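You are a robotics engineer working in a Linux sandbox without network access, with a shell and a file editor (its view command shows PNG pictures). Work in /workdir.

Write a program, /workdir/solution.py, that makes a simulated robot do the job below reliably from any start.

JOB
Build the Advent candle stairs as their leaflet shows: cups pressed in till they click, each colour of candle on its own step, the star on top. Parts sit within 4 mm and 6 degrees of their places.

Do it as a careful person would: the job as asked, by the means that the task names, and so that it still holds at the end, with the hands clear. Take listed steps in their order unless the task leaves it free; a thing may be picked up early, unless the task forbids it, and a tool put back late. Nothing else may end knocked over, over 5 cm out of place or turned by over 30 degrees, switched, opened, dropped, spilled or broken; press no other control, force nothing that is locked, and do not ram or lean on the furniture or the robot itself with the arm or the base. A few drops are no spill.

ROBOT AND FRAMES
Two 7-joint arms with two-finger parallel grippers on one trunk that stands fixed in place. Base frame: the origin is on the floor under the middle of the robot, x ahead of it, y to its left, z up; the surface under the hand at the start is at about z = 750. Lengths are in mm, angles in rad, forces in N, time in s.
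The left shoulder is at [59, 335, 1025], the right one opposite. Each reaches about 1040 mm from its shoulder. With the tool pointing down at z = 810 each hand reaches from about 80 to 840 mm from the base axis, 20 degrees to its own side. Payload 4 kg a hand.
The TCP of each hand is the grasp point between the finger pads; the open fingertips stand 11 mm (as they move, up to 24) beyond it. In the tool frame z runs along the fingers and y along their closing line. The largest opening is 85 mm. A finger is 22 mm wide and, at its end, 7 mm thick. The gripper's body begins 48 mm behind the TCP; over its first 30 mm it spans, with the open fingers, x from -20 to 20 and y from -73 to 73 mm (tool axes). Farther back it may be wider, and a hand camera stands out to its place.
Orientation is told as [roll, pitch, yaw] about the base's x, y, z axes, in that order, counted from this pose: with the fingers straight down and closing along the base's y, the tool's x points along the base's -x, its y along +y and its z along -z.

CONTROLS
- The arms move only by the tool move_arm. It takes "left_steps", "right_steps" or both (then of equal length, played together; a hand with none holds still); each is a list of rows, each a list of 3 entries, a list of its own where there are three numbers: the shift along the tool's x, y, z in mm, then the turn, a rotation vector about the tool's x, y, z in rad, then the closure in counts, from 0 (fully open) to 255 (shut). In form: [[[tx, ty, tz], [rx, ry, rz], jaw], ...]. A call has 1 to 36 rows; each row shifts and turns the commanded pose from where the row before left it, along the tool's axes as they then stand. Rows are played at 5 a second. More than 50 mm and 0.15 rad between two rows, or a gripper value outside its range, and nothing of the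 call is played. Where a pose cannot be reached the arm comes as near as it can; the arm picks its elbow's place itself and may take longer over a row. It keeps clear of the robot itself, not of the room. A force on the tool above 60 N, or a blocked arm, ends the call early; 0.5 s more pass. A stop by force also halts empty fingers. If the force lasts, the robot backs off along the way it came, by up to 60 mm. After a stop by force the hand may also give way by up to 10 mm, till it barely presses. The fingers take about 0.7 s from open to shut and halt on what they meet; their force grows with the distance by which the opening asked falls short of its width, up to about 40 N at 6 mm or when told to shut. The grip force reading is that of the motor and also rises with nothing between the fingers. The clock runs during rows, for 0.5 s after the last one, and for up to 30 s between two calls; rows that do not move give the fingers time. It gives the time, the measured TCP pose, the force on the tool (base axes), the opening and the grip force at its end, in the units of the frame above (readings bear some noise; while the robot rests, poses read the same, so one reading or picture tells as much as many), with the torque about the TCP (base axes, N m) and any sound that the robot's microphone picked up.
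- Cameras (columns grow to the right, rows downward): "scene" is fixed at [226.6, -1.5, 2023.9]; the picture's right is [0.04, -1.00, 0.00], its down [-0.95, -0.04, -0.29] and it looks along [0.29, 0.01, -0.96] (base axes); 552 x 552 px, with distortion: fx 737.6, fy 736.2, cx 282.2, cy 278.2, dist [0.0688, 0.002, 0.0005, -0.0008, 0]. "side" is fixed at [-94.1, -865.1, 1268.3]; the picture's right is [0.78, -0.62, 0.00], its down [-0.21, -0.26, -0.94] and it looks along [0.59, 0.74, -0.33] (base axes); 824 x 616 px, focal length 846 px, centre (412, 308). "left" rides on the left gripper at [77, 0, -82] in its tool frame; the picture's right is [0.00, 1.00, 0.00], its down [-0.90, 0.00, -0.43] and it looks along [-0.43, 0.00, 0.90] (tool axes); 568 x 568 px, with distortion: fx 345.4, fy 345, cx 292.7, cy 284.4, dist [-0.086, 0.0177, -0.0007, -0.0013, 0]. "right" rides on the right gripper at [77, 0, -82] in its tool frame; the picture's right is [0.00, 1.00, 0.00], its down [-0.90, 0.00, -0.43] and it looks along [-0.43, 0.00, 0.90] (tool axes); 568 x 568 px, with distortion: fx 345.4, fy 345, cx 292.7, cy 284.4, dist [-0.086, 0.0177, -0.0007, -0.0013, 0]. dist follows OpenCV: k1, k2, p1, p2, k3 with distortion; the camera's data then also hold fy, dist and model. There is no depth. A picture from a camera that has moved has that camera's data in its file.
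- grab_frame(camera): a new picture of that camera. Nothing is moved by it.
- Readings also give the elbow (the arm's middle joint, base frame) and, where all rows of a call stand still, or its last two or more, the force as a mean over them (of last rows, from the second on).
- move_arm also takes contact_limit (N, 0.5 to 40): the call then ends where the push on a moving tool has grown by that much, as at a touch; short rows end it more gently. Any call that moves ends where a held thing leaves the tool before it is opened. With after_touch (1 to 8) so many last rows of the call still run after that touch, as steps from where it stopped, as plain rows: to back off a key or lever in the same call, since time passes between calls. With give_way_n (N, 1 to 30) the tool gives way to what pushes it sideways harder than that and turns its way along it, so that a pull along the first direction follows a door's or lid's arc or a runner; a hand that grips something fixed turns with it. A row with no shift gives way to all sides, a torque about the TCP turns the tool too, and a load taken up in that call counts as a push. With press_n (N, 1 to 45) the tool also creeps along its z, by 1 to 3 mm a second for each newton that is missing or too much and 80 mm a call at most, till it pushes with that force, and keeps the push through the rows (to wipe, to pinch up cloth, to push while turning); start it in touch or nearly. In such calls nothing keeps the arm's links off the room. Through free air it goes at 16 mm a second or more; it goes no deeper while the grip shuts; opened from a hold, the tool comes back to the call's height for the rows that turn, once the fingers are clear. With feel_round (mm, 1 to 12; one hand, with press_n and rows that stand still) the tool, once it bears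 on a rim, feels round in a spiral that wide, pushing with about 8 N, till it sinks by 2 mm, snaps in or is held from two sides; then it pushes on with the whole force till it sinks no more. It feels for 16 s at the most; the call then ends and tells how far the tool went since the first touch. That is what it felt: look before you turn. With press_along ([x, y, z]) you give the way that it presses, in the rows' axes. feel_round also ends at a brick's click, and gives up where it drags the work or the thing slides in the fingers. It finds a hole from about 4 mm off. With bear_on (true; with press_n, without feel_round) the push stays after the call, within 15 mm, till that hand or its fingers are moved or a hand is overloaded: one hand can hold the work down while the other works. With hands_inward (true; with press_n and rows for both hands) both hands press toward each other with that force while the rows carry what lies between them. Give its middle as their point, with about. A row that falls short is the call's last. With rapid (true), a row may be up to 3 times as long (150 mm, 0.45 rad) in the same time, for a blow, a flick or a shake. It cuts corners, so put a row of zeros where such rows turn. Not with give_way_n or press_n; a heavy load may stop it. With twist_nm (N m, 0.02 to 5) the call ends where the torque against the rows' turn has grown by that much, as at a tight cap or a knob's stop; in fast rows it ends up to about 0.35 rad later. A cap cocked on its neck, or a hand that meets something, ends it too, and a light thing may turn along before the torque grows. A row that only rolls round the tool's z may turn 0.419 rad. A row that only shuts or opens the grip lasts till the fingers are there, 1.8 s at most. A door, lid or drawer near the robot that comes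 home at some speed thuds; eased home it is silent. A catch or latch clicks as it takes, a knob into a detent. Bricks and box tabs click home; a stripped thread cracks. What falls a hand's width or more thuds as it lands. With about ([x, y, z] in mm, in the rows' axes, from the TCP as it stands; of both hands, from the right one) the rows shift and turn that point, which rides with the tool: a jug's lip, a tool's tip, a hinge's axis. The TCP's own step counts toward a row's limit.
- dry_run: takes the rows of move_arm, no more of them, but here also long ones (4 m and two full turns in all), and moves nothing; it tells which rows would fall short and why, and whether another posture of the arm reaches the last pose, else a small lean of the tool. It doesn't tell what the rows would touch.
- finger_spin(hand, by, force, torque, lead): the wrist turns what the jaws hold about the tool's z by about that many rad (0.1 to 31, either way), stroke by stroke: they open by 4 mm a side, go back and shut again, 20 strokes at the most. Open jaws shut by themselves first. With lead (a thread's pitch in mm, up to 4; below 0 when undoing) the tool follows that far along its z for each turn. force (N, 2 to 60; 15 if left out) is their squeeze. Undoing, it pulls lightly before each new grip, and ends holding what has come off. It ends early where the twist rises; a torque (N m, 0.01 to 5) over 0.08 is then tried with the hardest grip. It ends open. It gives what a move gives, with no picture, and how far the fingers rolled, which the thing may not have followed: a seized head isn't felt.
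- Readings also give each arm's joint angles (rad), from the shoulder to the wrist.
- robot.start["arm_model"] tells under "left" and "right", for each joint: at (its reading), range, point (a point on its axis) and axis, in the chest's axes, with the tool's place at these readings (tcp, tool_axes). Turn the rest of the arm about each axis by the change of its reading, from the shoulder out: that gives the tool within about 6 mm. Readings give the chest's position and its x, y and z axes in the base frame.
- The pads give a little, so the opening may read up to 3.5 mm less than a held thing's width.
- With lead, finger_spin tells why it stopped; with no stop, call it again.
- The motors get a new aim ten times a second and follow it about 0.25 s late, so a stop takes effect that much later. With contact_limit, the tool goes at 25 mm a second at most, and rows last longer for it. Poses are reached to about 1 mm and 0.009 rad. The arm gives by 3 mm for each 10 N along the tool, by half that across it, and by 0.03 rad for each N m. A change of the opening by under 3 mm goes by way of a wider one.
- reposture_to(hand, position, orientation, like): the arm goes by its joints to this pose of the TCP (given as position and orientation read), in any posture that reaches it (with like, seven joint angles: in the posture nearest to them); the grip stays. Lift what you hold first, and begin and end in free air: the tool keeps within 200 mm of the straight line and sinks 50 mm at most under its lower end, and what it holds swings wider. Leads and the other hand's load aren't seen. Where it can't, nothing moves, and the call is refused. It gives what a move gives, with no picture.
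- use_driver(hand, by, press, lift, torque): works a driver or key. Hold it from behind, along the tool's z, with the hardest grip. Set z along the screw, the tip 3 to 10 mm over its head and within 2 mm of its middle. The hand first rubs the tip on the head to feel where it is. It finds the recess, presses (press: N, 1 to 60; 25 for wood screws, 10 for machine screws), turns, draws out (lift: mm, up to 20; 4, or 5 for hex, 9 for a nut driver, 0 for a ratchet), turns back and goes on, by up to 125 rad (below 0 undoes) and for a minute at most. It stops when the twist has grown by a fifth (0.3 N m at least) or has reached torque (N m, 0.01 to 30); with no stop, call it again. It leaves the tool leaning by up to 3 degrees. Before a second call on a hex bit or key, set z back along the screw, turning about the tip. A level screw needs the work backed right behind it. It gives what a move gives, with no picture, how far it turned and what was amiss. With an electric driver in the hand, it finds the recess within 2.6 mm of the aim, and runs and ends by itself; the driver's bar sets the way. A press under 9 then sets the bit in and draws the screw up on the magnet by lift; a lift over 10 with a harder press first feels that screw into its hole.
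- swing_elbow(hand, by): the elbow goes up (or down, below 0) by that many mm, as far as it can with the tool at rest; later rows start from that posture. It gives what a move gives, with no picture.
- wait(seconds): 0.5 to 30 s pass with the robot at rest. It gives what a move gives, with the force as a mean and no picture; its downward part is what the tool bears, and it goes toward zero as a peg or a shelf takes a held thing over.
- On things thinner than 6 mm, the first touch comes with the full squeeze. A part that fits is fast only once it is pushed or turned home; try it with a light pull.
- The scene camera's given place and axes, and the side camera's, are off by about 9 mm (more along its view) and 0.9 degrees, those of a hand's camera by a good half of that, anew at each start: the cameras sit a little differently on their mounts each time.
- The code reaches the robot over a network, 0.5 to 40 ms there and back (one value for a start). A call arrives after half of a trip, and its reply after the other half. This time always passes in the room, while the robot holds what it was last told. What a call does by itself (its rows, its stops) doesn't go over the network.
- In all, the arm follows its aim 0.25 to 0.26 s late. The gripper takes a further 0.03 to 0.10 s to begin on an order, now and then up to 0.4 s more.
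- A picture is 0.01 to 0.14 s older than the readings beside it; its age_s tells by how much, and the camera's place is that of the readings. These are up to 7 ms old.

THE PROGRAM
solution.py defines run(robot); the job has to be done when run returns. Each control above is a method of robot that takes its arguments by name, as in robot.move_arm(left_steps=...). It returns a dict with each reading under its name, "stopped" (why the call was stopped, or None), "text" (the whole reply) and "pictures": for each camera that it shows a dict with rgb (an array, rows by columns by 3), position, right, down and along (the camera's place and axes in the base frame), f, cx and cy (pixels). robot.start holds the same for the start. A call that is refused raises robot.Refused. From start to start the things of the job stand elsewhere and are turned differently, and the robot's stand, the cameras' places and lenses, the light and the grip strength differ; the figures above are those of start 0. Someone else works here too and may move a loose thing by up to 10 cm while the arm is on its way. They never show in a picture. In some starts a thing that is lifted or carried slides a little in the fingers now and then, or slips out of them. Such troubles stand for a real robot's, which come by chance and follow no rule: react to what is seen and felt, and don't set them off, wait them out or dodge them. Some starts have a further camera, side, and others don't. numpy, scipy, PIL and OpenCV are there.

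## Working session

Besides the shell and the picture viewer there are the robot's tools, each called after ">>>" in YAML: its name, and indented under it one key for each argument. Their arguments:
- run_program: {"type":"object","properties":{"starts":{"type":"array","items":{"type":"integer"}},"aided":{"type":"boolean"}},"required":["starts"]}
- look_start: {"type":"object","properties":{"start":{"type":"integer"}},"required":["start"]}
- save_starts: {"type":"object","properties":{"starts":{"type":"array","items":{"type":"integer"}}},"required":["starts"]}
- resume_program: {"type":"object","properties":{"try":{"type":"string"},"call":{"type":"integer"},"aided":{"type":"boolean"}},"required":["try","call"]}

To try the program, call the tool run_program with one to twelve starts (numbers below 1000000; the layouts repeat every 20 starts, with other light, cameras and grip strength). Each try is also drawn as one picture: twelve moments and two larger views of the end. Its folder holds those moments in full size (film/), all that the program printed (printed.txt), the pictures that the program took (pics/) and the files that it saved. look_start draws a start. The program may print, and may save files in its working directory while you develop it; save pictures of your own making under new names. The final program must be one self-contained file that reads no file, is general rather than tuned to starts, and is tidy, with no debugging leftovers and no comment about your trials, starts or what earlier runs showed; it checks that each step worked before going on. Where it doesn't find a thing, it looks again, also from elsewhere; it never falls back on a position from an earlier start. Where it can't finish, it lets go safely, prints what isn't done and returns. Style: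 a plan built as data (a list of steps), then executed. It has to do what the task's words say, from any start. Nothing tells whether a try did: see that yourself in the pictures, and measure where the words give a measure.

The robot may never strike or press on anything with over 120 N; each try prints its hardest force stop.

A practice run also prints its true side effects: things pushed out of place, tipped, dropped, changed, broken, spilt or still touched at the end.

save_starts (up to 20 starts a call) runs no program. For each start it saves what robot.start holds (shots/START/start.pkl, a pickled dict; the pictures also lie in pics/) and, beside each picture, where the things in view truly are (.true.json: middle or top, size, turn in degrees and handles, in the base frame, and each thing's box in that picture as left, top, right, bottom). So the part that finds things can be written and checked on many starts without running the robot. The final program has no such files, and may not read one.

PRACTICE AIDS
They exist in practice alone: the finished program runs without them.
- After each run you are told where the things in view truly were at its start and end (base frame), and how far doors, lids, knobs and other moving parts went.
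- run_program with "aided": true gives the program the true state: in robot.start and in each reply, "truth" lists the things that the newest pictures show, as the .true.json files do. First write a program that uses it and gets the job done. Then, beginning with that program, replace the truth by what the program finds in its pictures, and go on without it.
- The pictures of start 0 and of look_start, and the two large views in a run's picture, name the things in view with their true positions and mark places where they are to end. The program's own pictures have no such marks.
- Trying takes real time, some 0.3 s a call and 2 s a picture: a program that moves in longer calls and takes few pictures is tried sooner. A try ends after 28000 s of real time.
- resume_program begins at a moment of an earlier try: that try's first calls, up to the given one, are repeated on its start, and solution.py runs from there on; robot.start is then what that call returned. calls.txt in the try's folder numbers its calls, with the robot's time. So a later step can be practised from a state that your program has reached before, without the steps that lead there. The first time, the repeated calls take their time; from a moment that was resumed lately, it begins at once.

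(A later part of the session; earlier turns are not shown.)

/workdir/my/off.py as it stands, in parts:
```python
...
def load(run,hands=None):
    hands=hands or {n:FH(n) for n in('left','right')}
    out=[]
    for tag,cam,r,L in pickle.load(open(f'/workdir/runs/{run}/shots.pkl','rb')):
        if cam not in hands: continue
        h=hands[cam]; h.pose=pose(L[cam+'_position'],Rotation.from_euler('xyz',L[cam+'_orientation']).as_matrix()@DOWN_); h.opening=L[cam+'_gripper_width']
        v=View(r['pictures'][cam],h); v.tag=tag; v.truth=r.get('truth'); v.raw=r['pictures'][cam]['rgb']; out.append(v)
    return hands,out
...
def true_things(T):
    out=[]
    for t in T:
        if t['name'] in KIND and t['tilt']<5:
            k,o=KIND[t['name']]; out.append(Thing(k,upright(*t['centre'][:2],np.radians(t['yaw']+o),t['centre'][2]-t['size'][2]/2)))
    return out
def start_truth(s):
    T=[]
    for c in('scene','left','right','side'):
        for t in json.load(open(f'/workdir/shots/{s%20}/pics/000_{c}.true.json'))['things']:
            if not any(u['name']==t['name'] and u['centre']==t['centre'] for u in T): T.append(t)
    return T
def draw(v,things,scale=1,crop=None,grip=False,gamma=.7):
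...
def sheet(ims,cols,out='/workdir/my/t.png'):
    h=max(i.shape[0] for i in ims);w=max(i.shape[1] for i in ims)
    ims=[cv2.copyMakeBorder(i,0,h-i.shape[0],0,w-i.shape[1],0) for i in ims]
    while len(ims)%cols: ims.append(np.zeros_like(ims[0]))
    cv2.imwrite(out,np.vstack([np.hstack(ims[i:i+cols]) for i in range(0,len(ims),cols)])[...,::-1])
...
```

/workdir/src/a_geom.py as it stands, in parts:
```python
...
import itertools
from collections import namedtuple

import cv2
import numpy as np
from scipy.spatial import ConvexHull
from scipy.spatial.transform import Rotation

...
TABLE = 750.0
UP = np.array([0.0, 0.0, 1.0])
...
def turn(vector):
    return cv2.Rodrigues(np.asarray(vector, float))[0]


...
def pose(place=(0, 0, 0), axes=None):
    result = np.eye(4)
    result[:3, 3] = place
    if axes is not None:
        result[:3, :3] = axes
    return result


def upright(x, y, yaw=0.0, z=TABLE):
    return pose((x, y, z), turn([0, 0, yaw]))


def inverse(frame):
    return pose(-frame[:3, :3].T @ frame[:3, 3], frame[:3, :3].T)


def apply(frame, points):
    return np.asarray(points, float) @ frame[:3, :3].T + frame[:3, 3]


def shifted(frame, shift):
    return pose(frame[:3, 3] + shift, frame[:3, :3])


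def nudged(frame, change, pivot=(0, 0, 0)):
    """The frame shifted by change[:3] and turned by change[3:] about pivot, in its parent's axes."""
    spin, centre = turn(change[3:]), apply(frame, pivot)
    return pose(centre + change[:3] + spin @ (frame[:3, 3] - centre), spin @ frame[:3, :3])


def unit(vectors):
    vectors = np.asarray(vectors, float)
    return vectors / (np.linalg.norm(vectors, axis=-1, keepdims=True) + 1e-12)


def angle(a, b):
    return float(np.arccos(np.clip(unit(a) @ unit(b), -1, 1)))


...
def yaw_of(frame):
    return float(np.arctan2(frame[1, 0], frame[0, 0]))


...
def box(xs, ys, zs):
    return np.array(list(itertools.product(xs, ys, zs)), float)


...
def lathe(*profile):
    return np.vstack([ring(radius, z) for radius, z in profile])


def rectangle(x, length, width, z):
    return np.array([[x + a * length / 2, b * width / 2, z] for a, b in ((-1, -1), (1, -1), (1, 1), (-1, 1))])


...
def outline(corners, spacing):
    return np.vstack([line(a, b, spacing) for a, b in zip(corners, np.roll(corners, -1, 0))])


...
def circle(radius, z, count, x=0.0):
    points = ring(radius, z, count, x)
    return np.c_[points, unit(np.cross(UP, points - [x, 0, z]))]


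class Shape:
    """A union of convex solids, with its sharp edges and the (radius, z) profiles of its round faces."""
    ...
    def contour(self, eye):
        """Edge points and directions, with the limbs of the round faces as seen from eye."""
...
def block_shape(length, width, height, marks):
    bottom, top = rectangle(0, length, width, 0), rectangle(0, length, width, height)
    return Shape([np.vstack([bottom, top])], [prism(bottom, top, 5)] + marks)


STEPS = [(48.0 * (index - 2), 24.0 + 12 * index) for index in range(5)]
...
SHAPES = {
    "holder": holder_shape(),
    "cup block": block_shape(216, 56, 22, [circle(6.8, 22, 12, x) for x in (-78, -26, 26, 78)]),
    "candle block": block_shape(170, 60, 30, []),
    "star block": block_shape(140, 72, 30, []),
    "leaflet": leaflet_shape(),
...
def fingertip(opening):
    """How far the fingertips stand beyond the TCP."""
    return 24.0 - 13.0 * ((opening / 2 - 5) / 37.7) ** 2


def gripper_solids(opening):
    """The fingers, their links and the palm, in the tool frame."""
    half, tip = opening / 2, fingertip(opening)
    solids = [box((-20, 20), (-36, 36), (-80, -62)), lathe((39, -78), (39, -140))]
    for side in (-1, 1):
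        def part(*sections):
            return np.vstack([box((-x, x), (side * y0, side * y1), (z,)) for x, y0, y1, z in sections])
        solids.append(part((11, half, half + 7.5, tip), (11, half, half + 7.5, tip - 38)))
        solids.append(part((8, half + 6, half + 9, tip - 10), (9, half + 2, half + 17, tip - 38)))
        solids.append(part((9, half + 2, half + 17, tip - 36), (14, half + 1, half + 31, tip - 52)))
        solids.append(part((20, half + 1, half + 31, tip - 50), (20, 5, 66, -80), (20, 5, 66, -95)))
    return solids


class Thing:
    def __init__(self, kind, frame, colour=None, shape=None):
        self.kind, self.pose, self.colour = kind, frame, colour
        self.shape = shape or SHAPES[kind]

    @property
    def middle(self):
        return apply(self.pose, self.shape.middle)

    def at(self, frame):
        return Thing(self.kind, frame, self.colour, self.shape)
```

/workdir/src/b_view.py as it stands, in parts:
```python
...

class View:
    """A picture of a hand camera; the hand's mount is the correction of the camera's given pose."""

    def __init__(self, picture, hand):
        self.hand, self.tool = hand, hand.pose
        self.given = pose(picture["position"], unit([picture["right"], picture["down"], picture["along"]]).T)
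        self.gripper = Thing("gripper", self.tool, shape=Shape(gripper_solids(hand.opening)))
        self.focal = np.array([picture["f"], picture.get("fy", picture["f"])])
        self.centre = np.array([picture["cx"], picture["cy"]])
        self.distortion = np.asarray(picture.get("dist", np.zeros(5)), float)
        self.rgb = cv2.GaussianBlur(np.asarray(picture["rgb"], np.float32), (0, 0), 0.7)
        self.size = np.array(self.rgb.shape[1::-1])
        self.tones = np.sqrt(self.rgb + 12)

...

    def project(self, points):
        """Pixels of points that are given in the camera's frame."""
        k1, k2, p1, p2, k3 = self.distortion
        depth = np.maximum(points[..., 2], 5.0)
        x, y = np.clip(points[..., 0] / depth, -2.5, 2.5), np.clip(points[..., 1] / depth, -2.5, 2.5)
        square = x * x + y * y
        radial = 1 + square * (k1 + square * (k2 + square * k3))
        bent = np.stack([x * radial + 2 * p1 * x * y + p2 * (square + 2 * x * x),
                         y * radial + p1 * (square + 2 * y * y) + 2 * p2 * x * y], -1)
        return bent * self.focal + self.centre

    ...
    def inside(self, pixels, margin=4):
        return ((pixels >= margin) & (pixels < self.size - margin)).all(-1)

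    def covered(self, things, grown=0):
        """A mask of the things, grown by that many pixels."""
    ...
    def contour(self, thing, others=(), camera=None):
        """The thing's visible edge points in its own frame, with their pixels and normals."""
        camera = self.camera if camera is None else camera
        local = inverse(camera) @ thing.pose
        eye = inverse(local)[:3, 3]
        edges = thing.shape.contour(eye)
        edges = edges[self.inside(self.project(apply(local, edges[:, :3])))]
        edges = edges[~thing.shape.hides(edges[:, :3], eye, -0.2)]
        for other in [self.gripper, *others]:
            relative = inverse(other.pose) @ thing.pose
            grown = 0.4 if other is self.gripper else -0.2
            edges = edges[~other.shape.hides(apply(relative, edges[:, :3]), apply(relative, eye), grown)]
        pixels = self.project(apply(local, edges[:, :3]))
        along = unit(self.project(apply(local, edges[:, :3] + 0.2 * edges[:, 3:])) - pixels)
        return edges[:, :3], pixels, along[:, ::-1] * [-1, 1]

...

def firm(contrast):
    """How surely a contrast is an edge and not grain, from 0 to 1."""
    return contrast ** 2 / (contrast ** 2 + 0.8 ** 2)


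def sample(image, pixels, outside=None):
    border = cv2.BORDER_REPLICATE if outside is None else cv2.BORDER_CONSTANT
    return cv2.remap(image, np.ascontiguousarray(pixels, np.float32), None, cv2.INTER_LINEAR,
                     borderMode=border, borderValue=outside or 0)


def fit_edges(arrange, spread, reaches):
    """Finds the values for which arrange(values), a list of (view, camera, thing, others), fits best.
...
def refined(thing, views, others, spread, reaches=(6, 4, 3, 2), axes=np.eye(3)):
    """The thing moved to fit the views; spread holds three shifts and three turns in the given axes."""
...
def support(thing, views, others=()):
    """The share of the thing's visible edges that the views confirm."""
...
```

View /workdir/my/t.png

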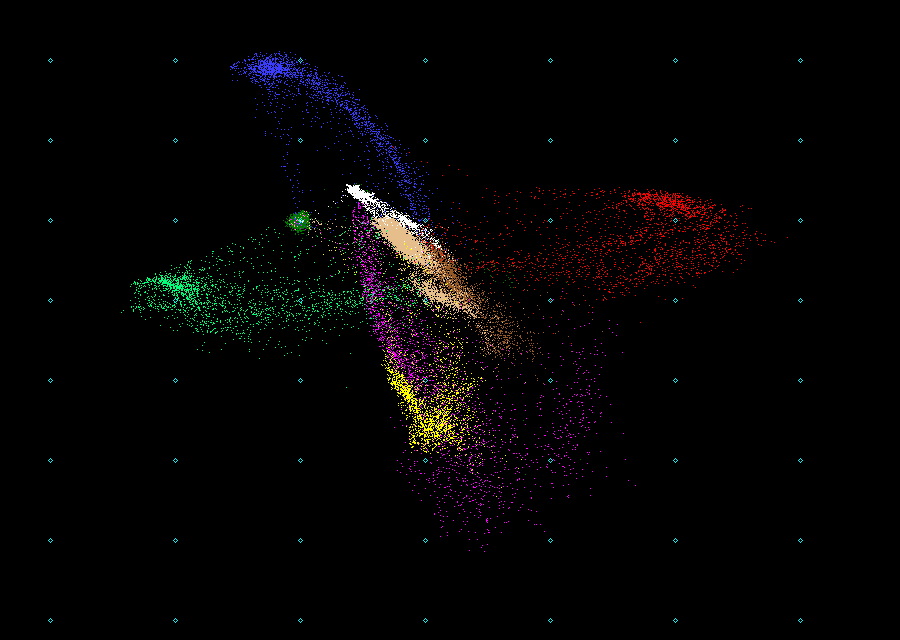

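```bash
cd /workdir; python3 - <<'E'
p='src/a_geom.py'; s=open(p).read()
s=s.replace("from collections import namedtuple\n","from collections import namedtuple\nfrom functools import cached_property, lru_cache\n")
s=s.replace("from scipy.spatial import ConvexHull\n","from scipy.optimize import least_squares\nfrom scipy.spatial import ConvexHull\n")
a=s.index("def gripper_solids"); 
s=s[:a]+'''def gripper_solids(opening, tip):
    """The fingers, their links and the palm, in the tool frame."""
    half = opening / 2
    solids = [box((-17, 17), (-22, 22), (-80, -54)), lathe((39, -72), (39, -140))]
    for side in (-1, 1):
        def link(*sections):
            return np.vstack([box((-x, x), (side * y0, side * y1), (z,)) for x, y0, y1, z in sections])
        solids.append(link((11, half, half + 7, tip), (11, half, half + 7, tip - 38)))
        solids.append(link((8, half + 6, half + 13, tip - 12), (9, half + 2, half + 17, tip - 38)))
        solids.append(link((12, half + 1, half + 17, tip - 36), (16, half + 1, half + 31, tip - 50)))
        solids.append(link((20, half + 1, half + 31, tip - 50), (20, 5, 68, -80), (20, 5, 68, -95)))
    return solids


@lru_cache(maxsize=None)
def gripper_in_view(opening):
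    """The gripper as it hides things from its camera; the bevelled fingertips hide a little less."""
    return Shape(gripper_solids(opening, fingertip(opening) - 3))


def skin(solids, spacing):
    """Points spread over the surfaces of convex solids."""
    points = []
    for solid in solids:
        for corners in solid[ConvexHull(solid).simplices]:
            count = int(np.linalg.norm(corners - np.roll(corners, 1, 0), axis=1).max() / spacing) + 1
            shares = [(a, b, count - a - b) for a in range(count + 1) for b in range(count + 1 - a)]
            points.append(np.array(shares) / count @ corners)
    points = np.vstack(solids + points)
    return points[np.unique((points / spacing).round(), axis=0, return_index=True)[1]]


@lru_cache(maxsize=None)
def hand_skin(opening):
    """Points on the fingers, the gripper, its camera and the wrist, in the tool frame."""
    solids = gripper_solids(opening, fingertip(opening))
    camera, housing = box((40, 112), (-22, 22), (-128, -70)), box((0, 90), (-50, 50), (-190, -140))
    wrist = lathe((48, -140), (50, -360))
    return np.vstack([skin(solids[2::4], 5), skin(solids + [camera], 11), skin([housing, wrist], 20)])


class Thing:
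    """A shape at a pose; seat names the socket that a part stands in."""

    def __init__(self, kind, frame, colour=None, seat=None, shape=None):
        self.kind, self.pose, self.colour, self.seat = kind, frame, colour, seat
        self.shape = shape or SHAPES[kind]

    @property
    def middle(self):
        return apply(self.pose, self.shape.middle)

    @property
    def tilt(self):
        return angle(self.pose[:3, 2], UP)

    def at(self, frame):
        return Thing(self.kind, frame, self.colour, self.seat, self.shape)

    def distance(self, points):
        return self.shape.distance(apply(inverse(self.pose), points))


# A place for a part: the part's pose in it, in the fixture's frame, and how deep it sits.
Socket = namedtuple("Socket", "fixture kind index place depth")
SOCKETS = (
    [Socket("holder", "cup", i, (x, 0, z - 12, 0), 12) for i, (x, z) in enumerate(STEPS[:4])]
    + [Socket("holder", "candle", i, (x, 0, z + 4, 0), 20) for i, (x, z) in enumerate(STEPS[:4])]
    + [Socket("holder", "star", 4, (96, 0, 56, 0), 16)]
    + [Socket("cup block", "cup", i, (52 * i - 78, 0, 10, 0), 12) for i in range(4)]
    + [Socket("candle block", "candle", i, (55 * i - 55, 0, 8, 0), 22) for i in range(3)]
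    + [Socket("star block", "candle", 0, (40, 0, 8, 0), 22)]
    + [Socket("star block", "star", 0, (-40, 0, 14, np.pi / 2), 16)]
)


def seated_pose(socket, fixture):
    x, y, z, yaw = socket.place
    return fixture.pose @ upright(x, y, yaw, z)
'''
s=s.replace('''"star block": block_shape(140, 72, 30, []),''','''"star block": block_shape(140, 72, 30, [circle(11.5, 30, 16, 40), outline(rectangle(-40, 14, 22, 30), 4)]),''')
open(p,'w').write(s)

p='src/b_view.py'; s=open(p).read()
s=s.replace('shape=Shape(gripper_solids(hand.opening)))','shape=gripper_in_view(round(hand.opening, 1)))')
s=s.replace('''class View:
''','''# Colours as paths through (log red/green, log blue/green), counted from the table's colour.
TINTS = {
    "table": [(0.0, 0.03), (0.0, -0.03)],
    "white": [(0.2, 0.2), (0.26, 0.13)],
    "wood": [(0.37, -0.02), (0.55, -0.38), (0.85, -0.7)],
    "gold": [(0.26, -0.15), (0.33, -0.7), (0.5, -1.3), (0.9, -1.5), (1.1, -1.0)],
    "red": [(0.95, -0.15), (1.7, 0.0)],
    "green": [(-0.15, -0.45), (-0.6, -0.45)],
    "blue": [(0.15, 0.6), (-0.1, 1.0)],
}


@lru_cache(maxsize=None)
def tint_table():
    """The nearest tint for each cell of a grid of colours, 50 cells to the unit."""
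    cells = np.stack(np.meshgrid(*[np.arange(256) / 50 - 2.56] * 2, indexing="ij"), -1)
    distances = []
    for path in map(np.array, TINTS.values()):
        spots = np.vstack([np.linspace(a, b, 16) for a, b in zip(path, path[1:])])
        distances.append(np.min([np.linalg.norm(cells - spot, axis=2) for spot in spots], 0))
    return np.argmin(distances, 0).astype(np.uint8)


class View:
''')
s=s.replace('''    def project(self, points):''','''    @property
    def chroma(self):
        logs = np.log(cv2.GaussianBlur(self.rgb, (0, 0), 0.8) + 4)
        return logs[..., [0, 2]] - logs[..., [1]]

    @cached_property
    def tints(self):
        cells = np.clip((self.chroma - self.hand.table_chroma + 2.56) * 50 + 0.5, 0, 255).astype(int)
        return tint_table()[cells[..., 0], cells[..., 1]]

    def tinted(self, name):
        return self.tints == list(TINTS).index(name)

    @cached_property
    def clear(self):
        """The part of the picture that the gripper leaves free."""
        return ~self.covered([self.gripper], 4)

    @cached_property
    def grain(self):
        """The edges' directions as (cos, sin) of the doubled angle, scaled by how firm they are."""
        tones = 2 * self.tones - self.tones.mean(2, keepdims=True)
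        dx, dy = (cv2.Sobel(tones, cv2.CV_32F, *order, scale=0.25) for order in ((1, 0), (0, 1)))
        xx, xy, yy = (dx * dx).sum(2), (dx * dy).sum(2), (dy * dy).sum(2)
        return cv2.GaussianBlur(np.dstack([xx - yy, 2 * xy]) / (xx + yy + 1.0)[..., None], (0, 0), 0.9)

    def project(self, points):''')
s=s.replace('''        for other in [self.gripper, *others]:
            relative = inverse(other.pose) @ thing.pose
''','''        for other in [self.gripper, *others]:
            relative = inverse(other.pose) @ thing.pose
            if not may_cover(other.shape, thing.shape, relative, eye):
                continue
''')
s=s.replace('''def firm(contrast):''','''def may_cover(front, back, relative, eye):
    """Whether two shapes' bounding spheres overlap as seen from eye, which is in the frame of back."""
    rays = [front.middle - apply(relative, eye), apply(relative, back.middle) - apply(relative, eye)]
    sines = np.array([front.radius, back.radius]) / np.linalg.norm(rays, axis=1)
    return sines.max() >= 1 or angle(*rays) < np.arcsin(sines).sum()


def firm(contrast):''')
s+='''

def lattice(*axes):
    """All combinations of values; each axis is given as (largest size, step)."""
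    return np.array(list(itertools.product(*[np.arange(-(size // step), size // step + 1) * step for size, step in axes])))


def searched(thing, views, others, frames, shifts, keep=1):
    """The thing at those of the frames, each with its best shift, whose edges agree best with the views."""
    results = []
    for frame in frames:
        scores, count = np.zeros(len(shifts)), 20
        for view in views:
            points, _, normals = view.contour(thing.at(frame), others)
            stride = 1 + len(points) // 130
            points, normals = points[::stride], normals[::stride]
            if len(points):
                pixels = view.pixels(apply(frame, points) + shifts[:, None])
                doubled = np.c_[normals[:, 0] ** 2 - normals[:, 1] ** 2, 2 * normals[:, 0] * normals[:, 1]]
                scores += stride * (sample(view.grain, pixels, 0) * doubled).sum((1, 2))
                count += stride * len(points)
        results.append((scores.max() / count, shifted(frame, shifts[scores.argmax()])))
    results.sort(key=lambda result: -result[0])
    return [thing.at(frame) for _, frame in results[:keep]]


def tint_shares(thing, views, others=()):
    """The share of each tint within the thing's visible outline; all zero if it is not in view."""
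    counts = np.zeros(len(TINTS))
    for view in views:
        eye = view.camera[:3, 3]
        nearer = [other for other in others if np.linalg.norm(other.middle - eye) < np.linalg.norm(thing.middle - eye)
                  and other.kind in ("cup", "candle", "star")]
        own = cv2.erode(view.covered([thing]).astype(np.uint8), np.ones((3, 3), np.uint8)) > 0
        counts += np.bincount(view.tints[own & view.clear & ~view.covered(nearer)], minlength=len(TINTS))
    return dict(zip(TINTS, counts / (counts.sum() + 30)))
'''
open(p,'w').write(s)
E
cat > src/c_find.py <<'E'


# ---------------------------------------------------------------- finding things

FIXTURES = {"holder": (240, 64, 48), "star block": (140, 72, 30), "candle block": (170, 60, 30),
            "cup block": (216, 56, 22)}
COLOURS = {"red": "red", "yellow": "gold", "green": "green", "blue": "blue"}
CELL = 4.0
GROUND = np.stack(np.meshgrid(np.arange(120, 940, CELL), np.arange(-720, 720, CELL), indexing="ij"), -1)
FLAT = np.array([1, 1, 0, 0, 0, 0.02])


def ground_maps(views, masks, z):
    """For each view its mask laid out on the ground grid at height z."""
    points = np.dstack([GROUND, np.full(GROUND.shape[:2], z)])
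    return np.array([sample(np.asarray(mask, np.float32), view.pixels(points), 0) for view, mask in zip(views, masks)])


def ground_share(views, masks, usable, z):
    """For each cell of the ground grid at height z, the share of the views of it in which the mask is set."""
    both = ground_maps(views, [np.dstack([mask & use, use]) for mask, use in zip(masks, usable)], z).sum(0)
    return both[..., 0] / (both[..., 1] + 0.2)


def peaks(scores, count, apart):
    """The best cells of a map, at least that many mm apart."""
    scores, found = scores.copy(), []
    while len(found) < count and scores.max() > 0:
        cell = np.unravel_index(scores.argmax(), scores.shape)
        found.append(cell)
        scores[np.linalg.norm(GROUND - GROUND[cell], axis=2) < apart] = 0
    return found


def tracked(thing, views, others, reach, height=0.0):
    """A thing that stands flat, found again within reach of its pose."""
    yaws = lattice((reach / 150, 0.025))[:, 0] if thing.kind != "cup" else [0]
    frames = [nudged(thing.pose, np.array([0, 0, 0, 0, 0, yaw])) for yaw in yaws]
    step = max(1.0, reach / 8)
    best = searched(thing, views, others, frames, lattice((reach, step), (reach, step), (0, 1)))[0]
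    return refined(best, views, others, 2 * FLAT + [0, 0, height, 0, 0, 0], (5, 3, 2))


def find_fixture(kind, views, others, height=0.0):
    """The holder or a block, wherever it stands; None if the views do not show it."""
    length, width, top = FIXTURES[kind]
    wood = ground_share(views, [view.tinted("wood") for view in views], [view.clear for view in views], TABLE + top)
    for other in others:
        wood[other.distance(np.c_[GROUND.reshape(-1, 2), np.full(wood.size, TABLE + 5)]).reshape(wood.shape) < 0] = 0
    offsets = lattice((140, CELL), (140, CELL)).reshape(71, 71, 2)
    yaws, scores = np.arange(24) * np.pi / 24, []
    for yaw in yaws:
        outside = (np.abs(offsets @ turn([0, 0, yaw])[:2, :2]) - [length / 2, width / 2]).max(2)
        inner, rim = outside < 0, (outside > 3) & (outside < 16)
        scores.append(cv2.filter2D(wood, -1, np.float32(inner / inner.sum() - rim / rim.sum())))
    best, merit = None, 0.45
    for cell in peaks(np.max(scores, 0) - 0.25, 5, 25):
        yaw = yaws[np.argmax([score[cell] for score in scores])]
        for flip in (0, np.pi) if kind in ("holder", "star block") else (0,):
            trial = tracked(Thing(kind, upright(*GROUND[cell], yaw + flip)), views, others, 14, height)
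            trial_merit = support(trial, views, others)
            if trial_merit > merit:
                best, merit = trial, trial_merit
        if merit > 0.62:
            break
    return best


def find_leaflets(views):
    """The leaflets, from the straight near edges of the large white areas."""
    white = ground_share(views, [view.tinted("white") for view in views], [view.clear for view in views], TABLE)
    pieces = cv2.connectedComponentsWithStats((white > 0.45).astype(np.uint8))
    large = np.isin(pieces[1], 1 + np.flatnonzero(pieces[2][1:, cv2.CC_STAT_AREA] > 300)) & (GROUND[..., 0] > 400)
    columns = np.flatnonzero(large.any(0))
    edge, leaflets = GROUND[large.argmax(0)[columns], columns], []
    while len(edge) > 20 and len(leaflets) < 4:
        lines = [(a, unit(b - a)) for a, b in zip(edge[::2], edge[16::2]) if abs(b[0] - a[0]) < 0.6 * (b[1] - a[1])]
        fits = [(np.abs((edge - a) @ [along[1], -along[0]]) < 4) & (np.abs((edge - a) @ along) < 300) for a, along in lines]
        on = max(fits, key=np.sum, default=np.zeros(len(edge), bool))
        if on.sum() < 20:
            break
        slope, offset = np.polyfit(edge[on, 1], edge[on, 0], 1)
        y = np.median(edge[on, 1])
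        leaflet = Thing("leaflet", upright(offset + slope * y, y, np.arctan2(-1, -slope)))
        frames = [nudged(leaflet.pose, np.r_[leaflet.pose[:3, 0] * slide, 0, 0, yaw])
                  for slide in np.arange(-160, 161, 40) for yaw in (-0.015, 0, 0.015)]
        shifts = lattice((20, 2), (6, 2), (0, 1)) @ leaflet.pose[:3, :3].T
        leaflet = refined(searched(leaflet, views, [], frames, shifts)[0], views, [], 3 * FLAT)
        if support(leaflet, views) > 0.25:
            leaflets.append(leaflet)
            on |= np.abs(apply(inverse(leaflet.pose), np.c_[edge, 0 * edge[:, 0]])[:, 0]) < 230
        edge = edge[~on]
    return leaflets


def find_clutter(views, known):
    """The outline of the table, and low obstacles for whatever else stands on it."""
    usable = [view.clear & ~view.covered(known, 3) for view in views]
    table = ground_maps(views, [view.tinted("table") & view.clear for view in views], TABLE + 10).max(0) > 0.5
    table = cv2.morphologyEx(table.astype(np.uint8), cv2.MORPH_OPEN, np.ones((7, 7), np.uint8)) > 0
    border = cv2.convexHull(np.float32(GROUND[table]))
    other = ground_share(views, [~view.tinted("table") for view in views], usable, TABLE + 10) > 0.8
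    other &= cv2.erode(cv2.fillConvexPoly(np.zeros(other.shape, np.uint8), cv2.convexHull(cv2.findNonZero(
        table.astype(np.uint8))), 1), np.ones((5, 5), np.uint8)) > 0
    count, pieces = cv2.connectedComponents(cv2.morphologyEx(other.astype(np.uint8), cv2.MORPH_OPEN, np.ones((4, 4))))
    clutter = []
    for piece in range(1, count):
        cells = GROUND[pieces == piece]
        for strip in np.array_split(cells, 1 + len(cells) // 300):
            corners = (cv2.convexHull(np.float32(strip))[:, 0] + lattice((2, 2), (2, 2))[:, None]).reshape(-1, 2)
            solid = np.vstack([np.c_[corners, np.full(len(corners), z)] for z in (TABLE, TABLE + 60)])
            clutter.append(Thing("clutter", pose(), shape=Shape([solid[ConvexHull(solid).vertices]])))
    return border, clutter


def tint_of(part):
    return {"cup": "gold", "star": "white"}.get(part.kind) or COLOURS[part.colour]


def evidence(part, views, others):
    """How well edges and colours bear out a part at its pose, from 0 to 1."""
    shares = tint_shares(part, views, others)
    needed = {"cup": 0.3, "candle": 0.3, "star": 0.12}[part.kind]
    colour = min(1.0, shares[tint_of(part)] / needed) * np.clip(1.3 - 3 * shares["table"], 0, 1)
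    return colour * support(part, views, others)


def find_seated(socket, fixture, views, others):
    """The part that stands in a socket, or None."""
    part = Thing(socket.kind, seated_pose(socket, fixture), seat=socket)
    if socket.kind == "candle":
        shares = tint_shares(part, views, others)
        part.colour = max(COLOURS, key=lambda colour: shares[COLOURS[colour]])
    if tint_shares(part, views, others)[tint_of(part)] < 0.08:
        return None
    part = refined(part, views, others, [0.5, 0.5, 0.5, 0.015, 0.015, 0], (3, 2))
    return part if evidence(part, views, others) > 0.3 else None


def colour_spots(part, views, known, count):
    """Places where the views agree on something of the part's colour that the known things do not explain."""
    masks, usable = [], []
    for view in views:
        alike = [thing for thing in known if thing.kind not in FIXTURES]
        mask = view.tinted(tint_of(part))
        if part.kind == "cup":
            mask = mask | (view.tinted("wood") & ~view.covered(known, 2))
        masks.append(mask)
        usable.append(view.clear & ~view.covered(alike, 2))
    heights = TABLE + np.arange(10, 110, 14)
    shares = np.array([ground_share(views, masks, usable, z) for z in heights]) ** 2
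    shares = np.array([cv2.blur(share, (5, 5)) - 0.7 * cv2.blur(share, (21, 21)) for share in shares])
    shares *= np.linspace(1, 0.7, len(heights))[:, None, None]
    return [np.r_[GROUND[cell], heights[shares[(slice(None), *cell)].argmax()]]
            for cell in peaks(shares.max(0) - 0.06, count, 34)]


RESTING_TILTS = {"cup": (0, 0.82, 1.87, np.pi), "candle": (0, np.pi / 2), "star": (np.pi / 2,)}


def resting(kind, tilt, azimuth, x, y, floor=TABLE):
    """The pose of a part that rests with that tilt, its middle over (x, y)."""
    axes = turn([0, 0, azimuth]) @ turn([0, tilt, 0])
    if kind == "star":
        axes = axes @ turn([0, 0, np.pi / 2])
    shape = SHAPES[kind]
    place = np.array([x, y, 0]) - axes @ shape.middle
    place[2] = floor - (np.vstack(shape.solids) @ axes[2]).min()
    return pose(place, axes)


def find_resting(part, spot, views, known):
    """The part near the spot, in the best of the ways in which it can rest on a level surface."""
    column = np.c_[np.tile(spot[:2], (50, 1)), TABLE + 2 * np.arange(50)]
    floors = {TABLE} | {float(column[thing.distance(column) < 0.1, 2].max(initial=TABLE))
                        for thing in known if thing.kind in FIXTURES}
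    count, reach = (16, 8) if part.kind == "cup" else (48, 32)
    trials = []
    for floor, tilt in itertools.product(floors, RESTING_TILTS[part.kind]):
        azimuths = np.arange(count if np.sin(tilt) > 0.1 else 1) * 2 * np.pi / count
        frames = [resting(part.kind, tilt, azimuth, *spot[:2], floor) for azimuth in azimuths]
        shifts = lattice((reach, 2), (reach, 2), (0, 1))
        for trial in searched(part, views, known, frames, shifts, keep=3):
            trials.append(refined(trial, views, known, [2, 2, 0, 0, 0, 0.15 * np.sin(tilt)], (4, 3, 2)))
    return max(trials, key=lambda trial: evidence(trial, views, known))


def find_leaning(part, spot, views, known):
    """The part near the spot in any attitude; this needs close views from several sides."""
    frames = []
    for tilt in np.arange(0, 2.4, 0.26):
        count = 1 + int(22 * np.sin(tilt))
        rolls = (-0.6, 0, 0.6, np.pi / 2) if part.kind == "star" else (0,)
        for azimuth, roll in itertools.product(np.arange(count) * 2 * np.pi / count, rolls):
            axes = resting(part.kind, tilt, azimuth, 0, 0)[:3, :3] @ turn([0, 0, roll])
            frames.append(pose(spot - axes @ part.shape.middle, axes))
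    size, step = (8, 2.6) if part.kind == "cup" else (16, 4)
    trials = searched(part, views, known, frames, lattice(*[(size, step)] * 3), keep=10)
    trials = [refined(trial, views, known, [5, 5, 5, 0.2, 0.2, 0.2], (12, 8, 6, 4, 3, 2)) for trial in trials]
    return max(trials, key=lambda trial: evidence(trial, views, known))


def calibrate(views, fixtures, parts, seen=None):
    """Corrects the camera mounts and the fixtures' poses so that all views agree.

    seen, if given, holds the first fixture as each view shows it alone and guides the first step.
    """
    hands = list(dict.fromkeys(view.hand for view in views))
    spread = np.r_[np.tile([5, 5, 5, 0.01, 0.01, 0.01], len(hands)), np.tile([6, 6, 0.04], len(fixtures))]

    def unpack(values):
        mounts = values[:6 * len(hands)].reshape(-1, 6)
        moves = values[6 * len(hands):].reshape(-1, 3)
        return ({hand: hand.mount @ pose(m[:3], turn(m[3:])) for hand, m in zip(hands, mounts)},
                [f.at(nudged(f.pose, np.r_[m[:2], 0, 0, 0, m[2]])) for f, m in zip(fixtures, moves)])

    def arrange(values):
        mounts, moved = unpack(values)
        return [(view, view.given @ mounts[view.hand], thing, [other for other in moved if other is not thing] + parts)
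                for view in views for thing in moved]

    def disagreement(values):
        mounts, moved = unpack(values * spread)
        corners = np.vstack([rectangle(x, 48, 64, z) for x, z in STEPS])
        return np.concatenate([values] + [
            (view.project(apply(inverse(view.given @ mounts[view.hand]) @ moved[0].pose, corners))
             - view.pixels(apply(alone.pose, corners))).ravel() for view, alone in zip(views, seen)])

    if seen:
        values = least_squares(disagreement, np.zeros(len(spread)), loss="soft_l1", f_scale=2).x * spread
    else:
        values = fit_edges(arrange, spread, (6, 4, 3, 2, 2))
    mounts, moved = unpack(values)
    for hand in hands:
        hand.mount = mounts[hand]
    return moved
E
cat >> my/off.py <<'E'
def setchroma(V):
    for v in V:
        if getattr(v.hand,'table_chroma',None) is None:
            px=v.pixels(np.c_[lattice((120,10),(250,10))+v.tool[:2,3],np.full(25*51,TABLE)]); px=px[v.inside(px)].astype(int); px=px[v.clear[px[:,1],px[:,0]]]
            v.hand.table_chroma=np.median(v.chroma[px[:,1],px[:,0]],0)
PAL=np.array([(0,80,0),(255,255,255),(150,90,40),(255,220,0),(255,0,0),(0,255,120),(60,60,255)],np.uint8)
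E
cat > my/t.py <<'E'
exec(open('my/off.py').read())
ims=[]
for s in (1,2,3,4,5,6):
    t0=time.time()
    hands,V=load(f'004_start{s}'); setchroma(V)
    S=[v for v in V if v.tag=='survey']; C=[v for v in V if v.tag=='cal']
    T=true_things(start_truth(s))
    hs=[find_fixture('holder',[v],[],5) for v in S[2:]]
    print(s,[None if h is None else round(support(h,[v]),2) for h,v in zip(hs,S[2:])],round(time.time()-t0,1))
    h=[h for h in hs if h][0]; h=h.at(upright(*h.pose[:2,3],yaw_of(h.pose)))
    seen=[tracked(h,[v],[],24,8) for v in S+C]; print('  ',np.array([support(t,[v]) for t,v in zip(seen,S+C)]))
    h=calibrate(S+C,[h],[],seen); h=calibrate(S+C,h,[])
    print('  ',np.array([support(h[0],[v]) for v in S+C]),[hd.mount[:3,3] for hd in hands.values()],round(time.time()-t0,1))
    F=h
    for k in list(FIXTURES)[1:]:
        f=find_fixture(k,S,F); F=F+[f]
    print('   fix',[(round(support(f,S),2),round(min([np.linalg.norm(f.middle-t.middle) for t in T if t.kind==f.kind],default=-1),1)) for f in F],round(time.time()-t0,1))
    L=find_leaflets(S); print('   leaf',[(l.pose[:2,3],round(np.degrees(yaw_of(l.pose))),round(support(l,S),2)) for l in L],round(time.time()-t0,1))
    P=[]
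    for so in SOCKETS:
        p=find_seated(so,[f for f in F if f.kind==so.fixture][0],S,F+P)
        if p: P.append(p)
    print('   seated',[(p.seat.fixture[:6],p.colour or p.kind,round(evidence(p,S,F+[q for q in P if q is not p]),2)) for p in P],round(time.time()-t0,1))
    cup=Thing('cup',pose()); out=[]
    for spot in colour_spots(cup,S,F+L+P,7):
        c=find_resting(cup,spot,S,F+L+P); e=evidence(c,S,F+P); out.append((spot.tolist(),round(c.tilt,1),round(e,2),round(min(np.linalg.norm(c.middle-t.middle) for t in T if t.kind=='cup'),1)))
        if e>.35: P.append(c)
    print('   cups',str(out).replace('np.float64',''),round(time.time()-t0,1))
    b,cl=find_clutter(S,F+L+P); print('   clutter',len(cl),round(time.time()-t0,1))
    if s in(2,6):
        v=S[3]; im=draw(v,F+L+P); 
        for c in cl: cv2.polylines(im,[cv2.convexHull(v.pixels(c.shape.solids[0]).astype(np.int32))],True,(0,255,255),1)
        ims+=[im,PAL[v.tints]]
sheet(ims,2)
E
python3 my/t.py | sed 's/np.float64//g; s/array//g'
```

```text
1 [(0.72), (0.84)] 4.0
   [0.6  0.7  0.72 0.84 0.74 0.71 0.74 0.82 0.76 0.84]
   [0.62 0.8  0.7  0.84 0.73 0.7  0.71 0.81 0.74 0.83] [([-7.48,  3.6 ,  8.73]), ([-2.4 ,  4.8 , -7.66])] 5.9
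   fix [((0.76), (0.7)), ((0.73), (1.3)), ((0.66), (1.9)), ((0.8), (1.0))] 9.3
   leaf [(([ 697.04, -489.49]), -90, (0.73)), (([700.55,  96.69]), -88, (0.69))] 10.0
   seated [('candle', 'blue', (0.53)), ('candle', 'red', (0.55)), ('candle', 'green', (0.57)), ('star b', 'yellow', (0.73)), ('star b', 'star', (0.72))] 10.5
   cups [([508.0, 128.0, 760.0], 0.0, (0.65), (1.6)), ([348.0, 28.0, 760.0], 0.0, (0.64), (0.8)), ([364.0, -184.0, 760.0], 0.0, (0.68), (0.6)), ([532.0, -244.0, 760.0], 0.0, (0.64), (0.5)), ([544.0, -352.0, 760.0], 3.1, (0.1), (99.3)), ([652.0, 504.0, 760.0], 0.0, (0.11), (397.4)), ([636.0, -720.0, 760.0], 1.9, (0.55), (491.7))] 18.5
   clutter 17 18.6
2 [(0.49), (0.79)] 3.8
   [0.78 0.73 0.8  0.79 0.81 0.77 0.83 0.74 0.71 0.77]
   [0.8  0.71 0.81 0.8  0.81 0.75 0.76 0.75 0.66 0.75] [([-1.2 ,  0.18, -6.52]), ([-4.81, -1.32,  4.78])] 5.6
   fix [((0.79), (0.4)), ((0.64), (0.7)), ((0.74), (1.2)), ((0.77), (0.9))] 9.1
   leaf [(([600.94, -13.95]), -84, (0.64)), (([ 597.52, -640.53]), -89, (0.62)), (([624.08, 692.04]), -90, (0.68)), (([892.71, 464.02]), -90, (0.47))] 10.1
   seated [('candle', 'blue', (0.68)), ('candle', 'red', (0.65)), ('candle', 'green', (0.62)), ('star b', 'yellow', (0.64)), ('star b', 'star', (0.61))] 10.5
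   cups [([456.0, -4.0, 760.0], 0.0, (0.63), (0.6)), ([248.0, 0.0, 760.0], 0.0, (0.68), (1.6)), ([552.0, 348.0, 760.0], 0.8, (0.04), (359.8)), ([456.0, -104.0, 760.0], 0.0, (0.64), (0.9)), ([480.0, 464.0, 760.0], 0.8, (0.11), (460.3)), ([192.0, 520.0, 760.0], 0.8, (0.02), (515.8)), ([420.0, 364.0, 760.0], 1.9, (0.03), (365.0))] 17.1
   clutter 13 17.2
3 [(0.8), (0.77)] 2.0
   [0.77 0.72 0.8  0.77 0.75 0.7  0.8  0.8  0.78 0.79]
   [0.78 0.72 0.81 0.77 0.77 0.72 0.8  0.78 0.74 0.75] [([-5.84,  1.16, -0.11]), ([ 1.07,  0.14, -6.03])] 4.0
   fix [((0.79), (0.5)), ((0.7), (0.2)), ((0.79), (0.5)), ((0.86), (0.1))] 7.4
   leaf [(([ 645.78, -490.34]), -90, (0.69)), (([688.09,  10.04]), -84, (0.72))] 8.0
   seated [('candle', 'green', (0.67)), ('candle', 'red', (0.62)), ('candle', 'blue', (0.58)), ('star b', 'yellow', (0.71)), ('star b', 'star', (0.64))] 8.4
   cups [([592.0, -68.0, 760.0], 0.0, (0.61), (0.3)), ([576.0, 76.0, 760.0], 0.0, (0.64), (0.6)), ([600.0, 500.0, 760.0], 0.0, (0.12), (426.4)), ([492.0, -352.0, 760.0], 3.1, (0.44), (82.7)), ([468.0, -268.0, 760.0], 0.0, (0.65), (0.3)), ([296.0, 128.0, 760.0], 3.1, (0.6), (1.0)), ([464.0, 600.0, 760.0], 1.9, (0.41), (492.0))] 15.5
   clutter 12 15.6
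4 [(0.81), (0.79)] 2.0
   [0.79 0.69 0.81 0.79 0.79 0.52 0.81 0.75 0.75 0.79]
   [0.78 0.67 0.8  0.79 0.79 0.75 0.79 0.73 0.75 0.78] [([0.01, 0.89, 8.3 ]), ([2.4 , 5.11, 7.5 ])] 3.8
   fix [((0.78), (0.3)), ((0.72), (0.9)), ((0.84), (1.2)), ((0.87), (0.4))] 7.3
   leaf [(([ 648.04, -589.25]), -89, (0.68)), (([681.76,  -0.14]), -85, (0.67)), (([674.31, 744.15]), -90, (0.66))] 8.1
   seated [('candle', 'green', (0.67)), ('candle', 'red', (0.65)), ('candle', 'blue', (0.68)), ('star b', 'yellow', (0.62)), ('star b', 'star', (0.68))] 8.4
   cups [([456.0, 296.0, 760.0], 0.0, (0.66), (1.7)), ([296.0, -64.0, 760.0], 0.0, (0.66), (0.7)), ([600.0, 400.0, 760.0], 0.8, (0.04), (170.6)), ([496.0, -456.0, 760.0], 1.9, (0.41), (237.1)), ([296.0, -300.0, 760.0], 3.1, (0.72), (1.2)), ([484.0, -424.0, 788.0], 3.1, (0.39), (230.0)), ([232.0, 52.0, 774.0], 0.8, (0.01), (126.3))] 14.5
   clutter 13 14.6
5 [(0.84), (0.72)] 2.2
   [0.82 0.62 0.84 0.72 0.8  0.78 0.83 0.76 0.72 0.74]
   [0.8  0.61 0.84 0.71 0.78 0.75 0.77 0.75 0.71 0.73] [([-0.18,  3.62, -4.92]), ([-1.3 ,  0.86,  7.26])] 4.0
   fix [((0.78), (0.6)), ((0.68), (0.5)), ((0.79), (0.3)), ((0.78), -1)] 7.0
   leaf [(([ 594.48, -489.29]), -90, (0.72)), (([578.5 ,  91.81]), -87, (0.59)), (([905.99, 570.7 ]), -90, (0.4))] 7.8
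   seated [('candle', 'green', (0.65)), ('candle', 'red', (0.68)), ('candle', 'blue', (0.67)), ('star b', 'yellow', (0.71)), ('star b', 'star', (0.62))] 8.2
   cups [([364.0, -28.0, 760.0], 0.0, (0.65), (0.2)), ([380.0, 192.0, 760.0], 0.0, (0.66), (0.8)), ([292.0, -116.0, 760.0], 0.0, (0.58), (0.2)), ([460.0, -64.0, 760.0], 0.0, (0.63), (0.3)), ([552.0, 500.0, 760.0], 0.8, (0.05), (356.5)), ([440.0, -352.0, 760.0], 0.0, (0.0), (264.8)), ([408.0, 584.0, 760.0], 0.0, (0.02), (400.7))] 14.5
   clutter 14 14.6
6 [(0.8), (0.79)] 1.9
   [0.78 0.73 0.8  0.79 0.74 0.69 0.79 0.78 0.74 0.77]
   [0.78 0.71 0.79 0.76 0.72 0.69 0.78 0.78 0.73 0.76] [([1.53, 3.72, 0.7 ]), ([-0.11,  2.61, -4.08])] 3.7
   fix [((0.78), (0.5)), ((0.69), (0.9)), ((0.82), (0.9)), ((0.8), (0.6))] 6.5
   leaf [(([621.86,   3.86]), -100, (0.62)), (([ 597.1 , -588.37]), -89, (0.58)), (([902.9 , 423.75]), -92, (0.28))] 7.3
   seated [('candle', 'blue', (0.64)), ('candle', 'red', (0.58)), ('star b', 'yellow', (0.66)), ('star b', 'star', (0.65))] 7.6
   cups [([388.0, 124.0, 760.0], 0.0, (0.63), (0.8)), ([388.0, -12.0, 760.0], 0.0, (0.65), (0.6)), ([496.0, -200.0, 760.0], 3.1, (0.67), (0.8)), ([552.0, 400.0, 760.0], 0.8, (0.05), (324.5)), ([444.0, -456.0, 760.0], 1.9, (0.02), (264.2)), ([540.0, 432.0, 760.0], 1.9, (0.02), (345.9)), ([508.0, 472.0, 760.0], 0.8, (0.26), (360.0))] 14.3
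   clutter 17 14.5
```

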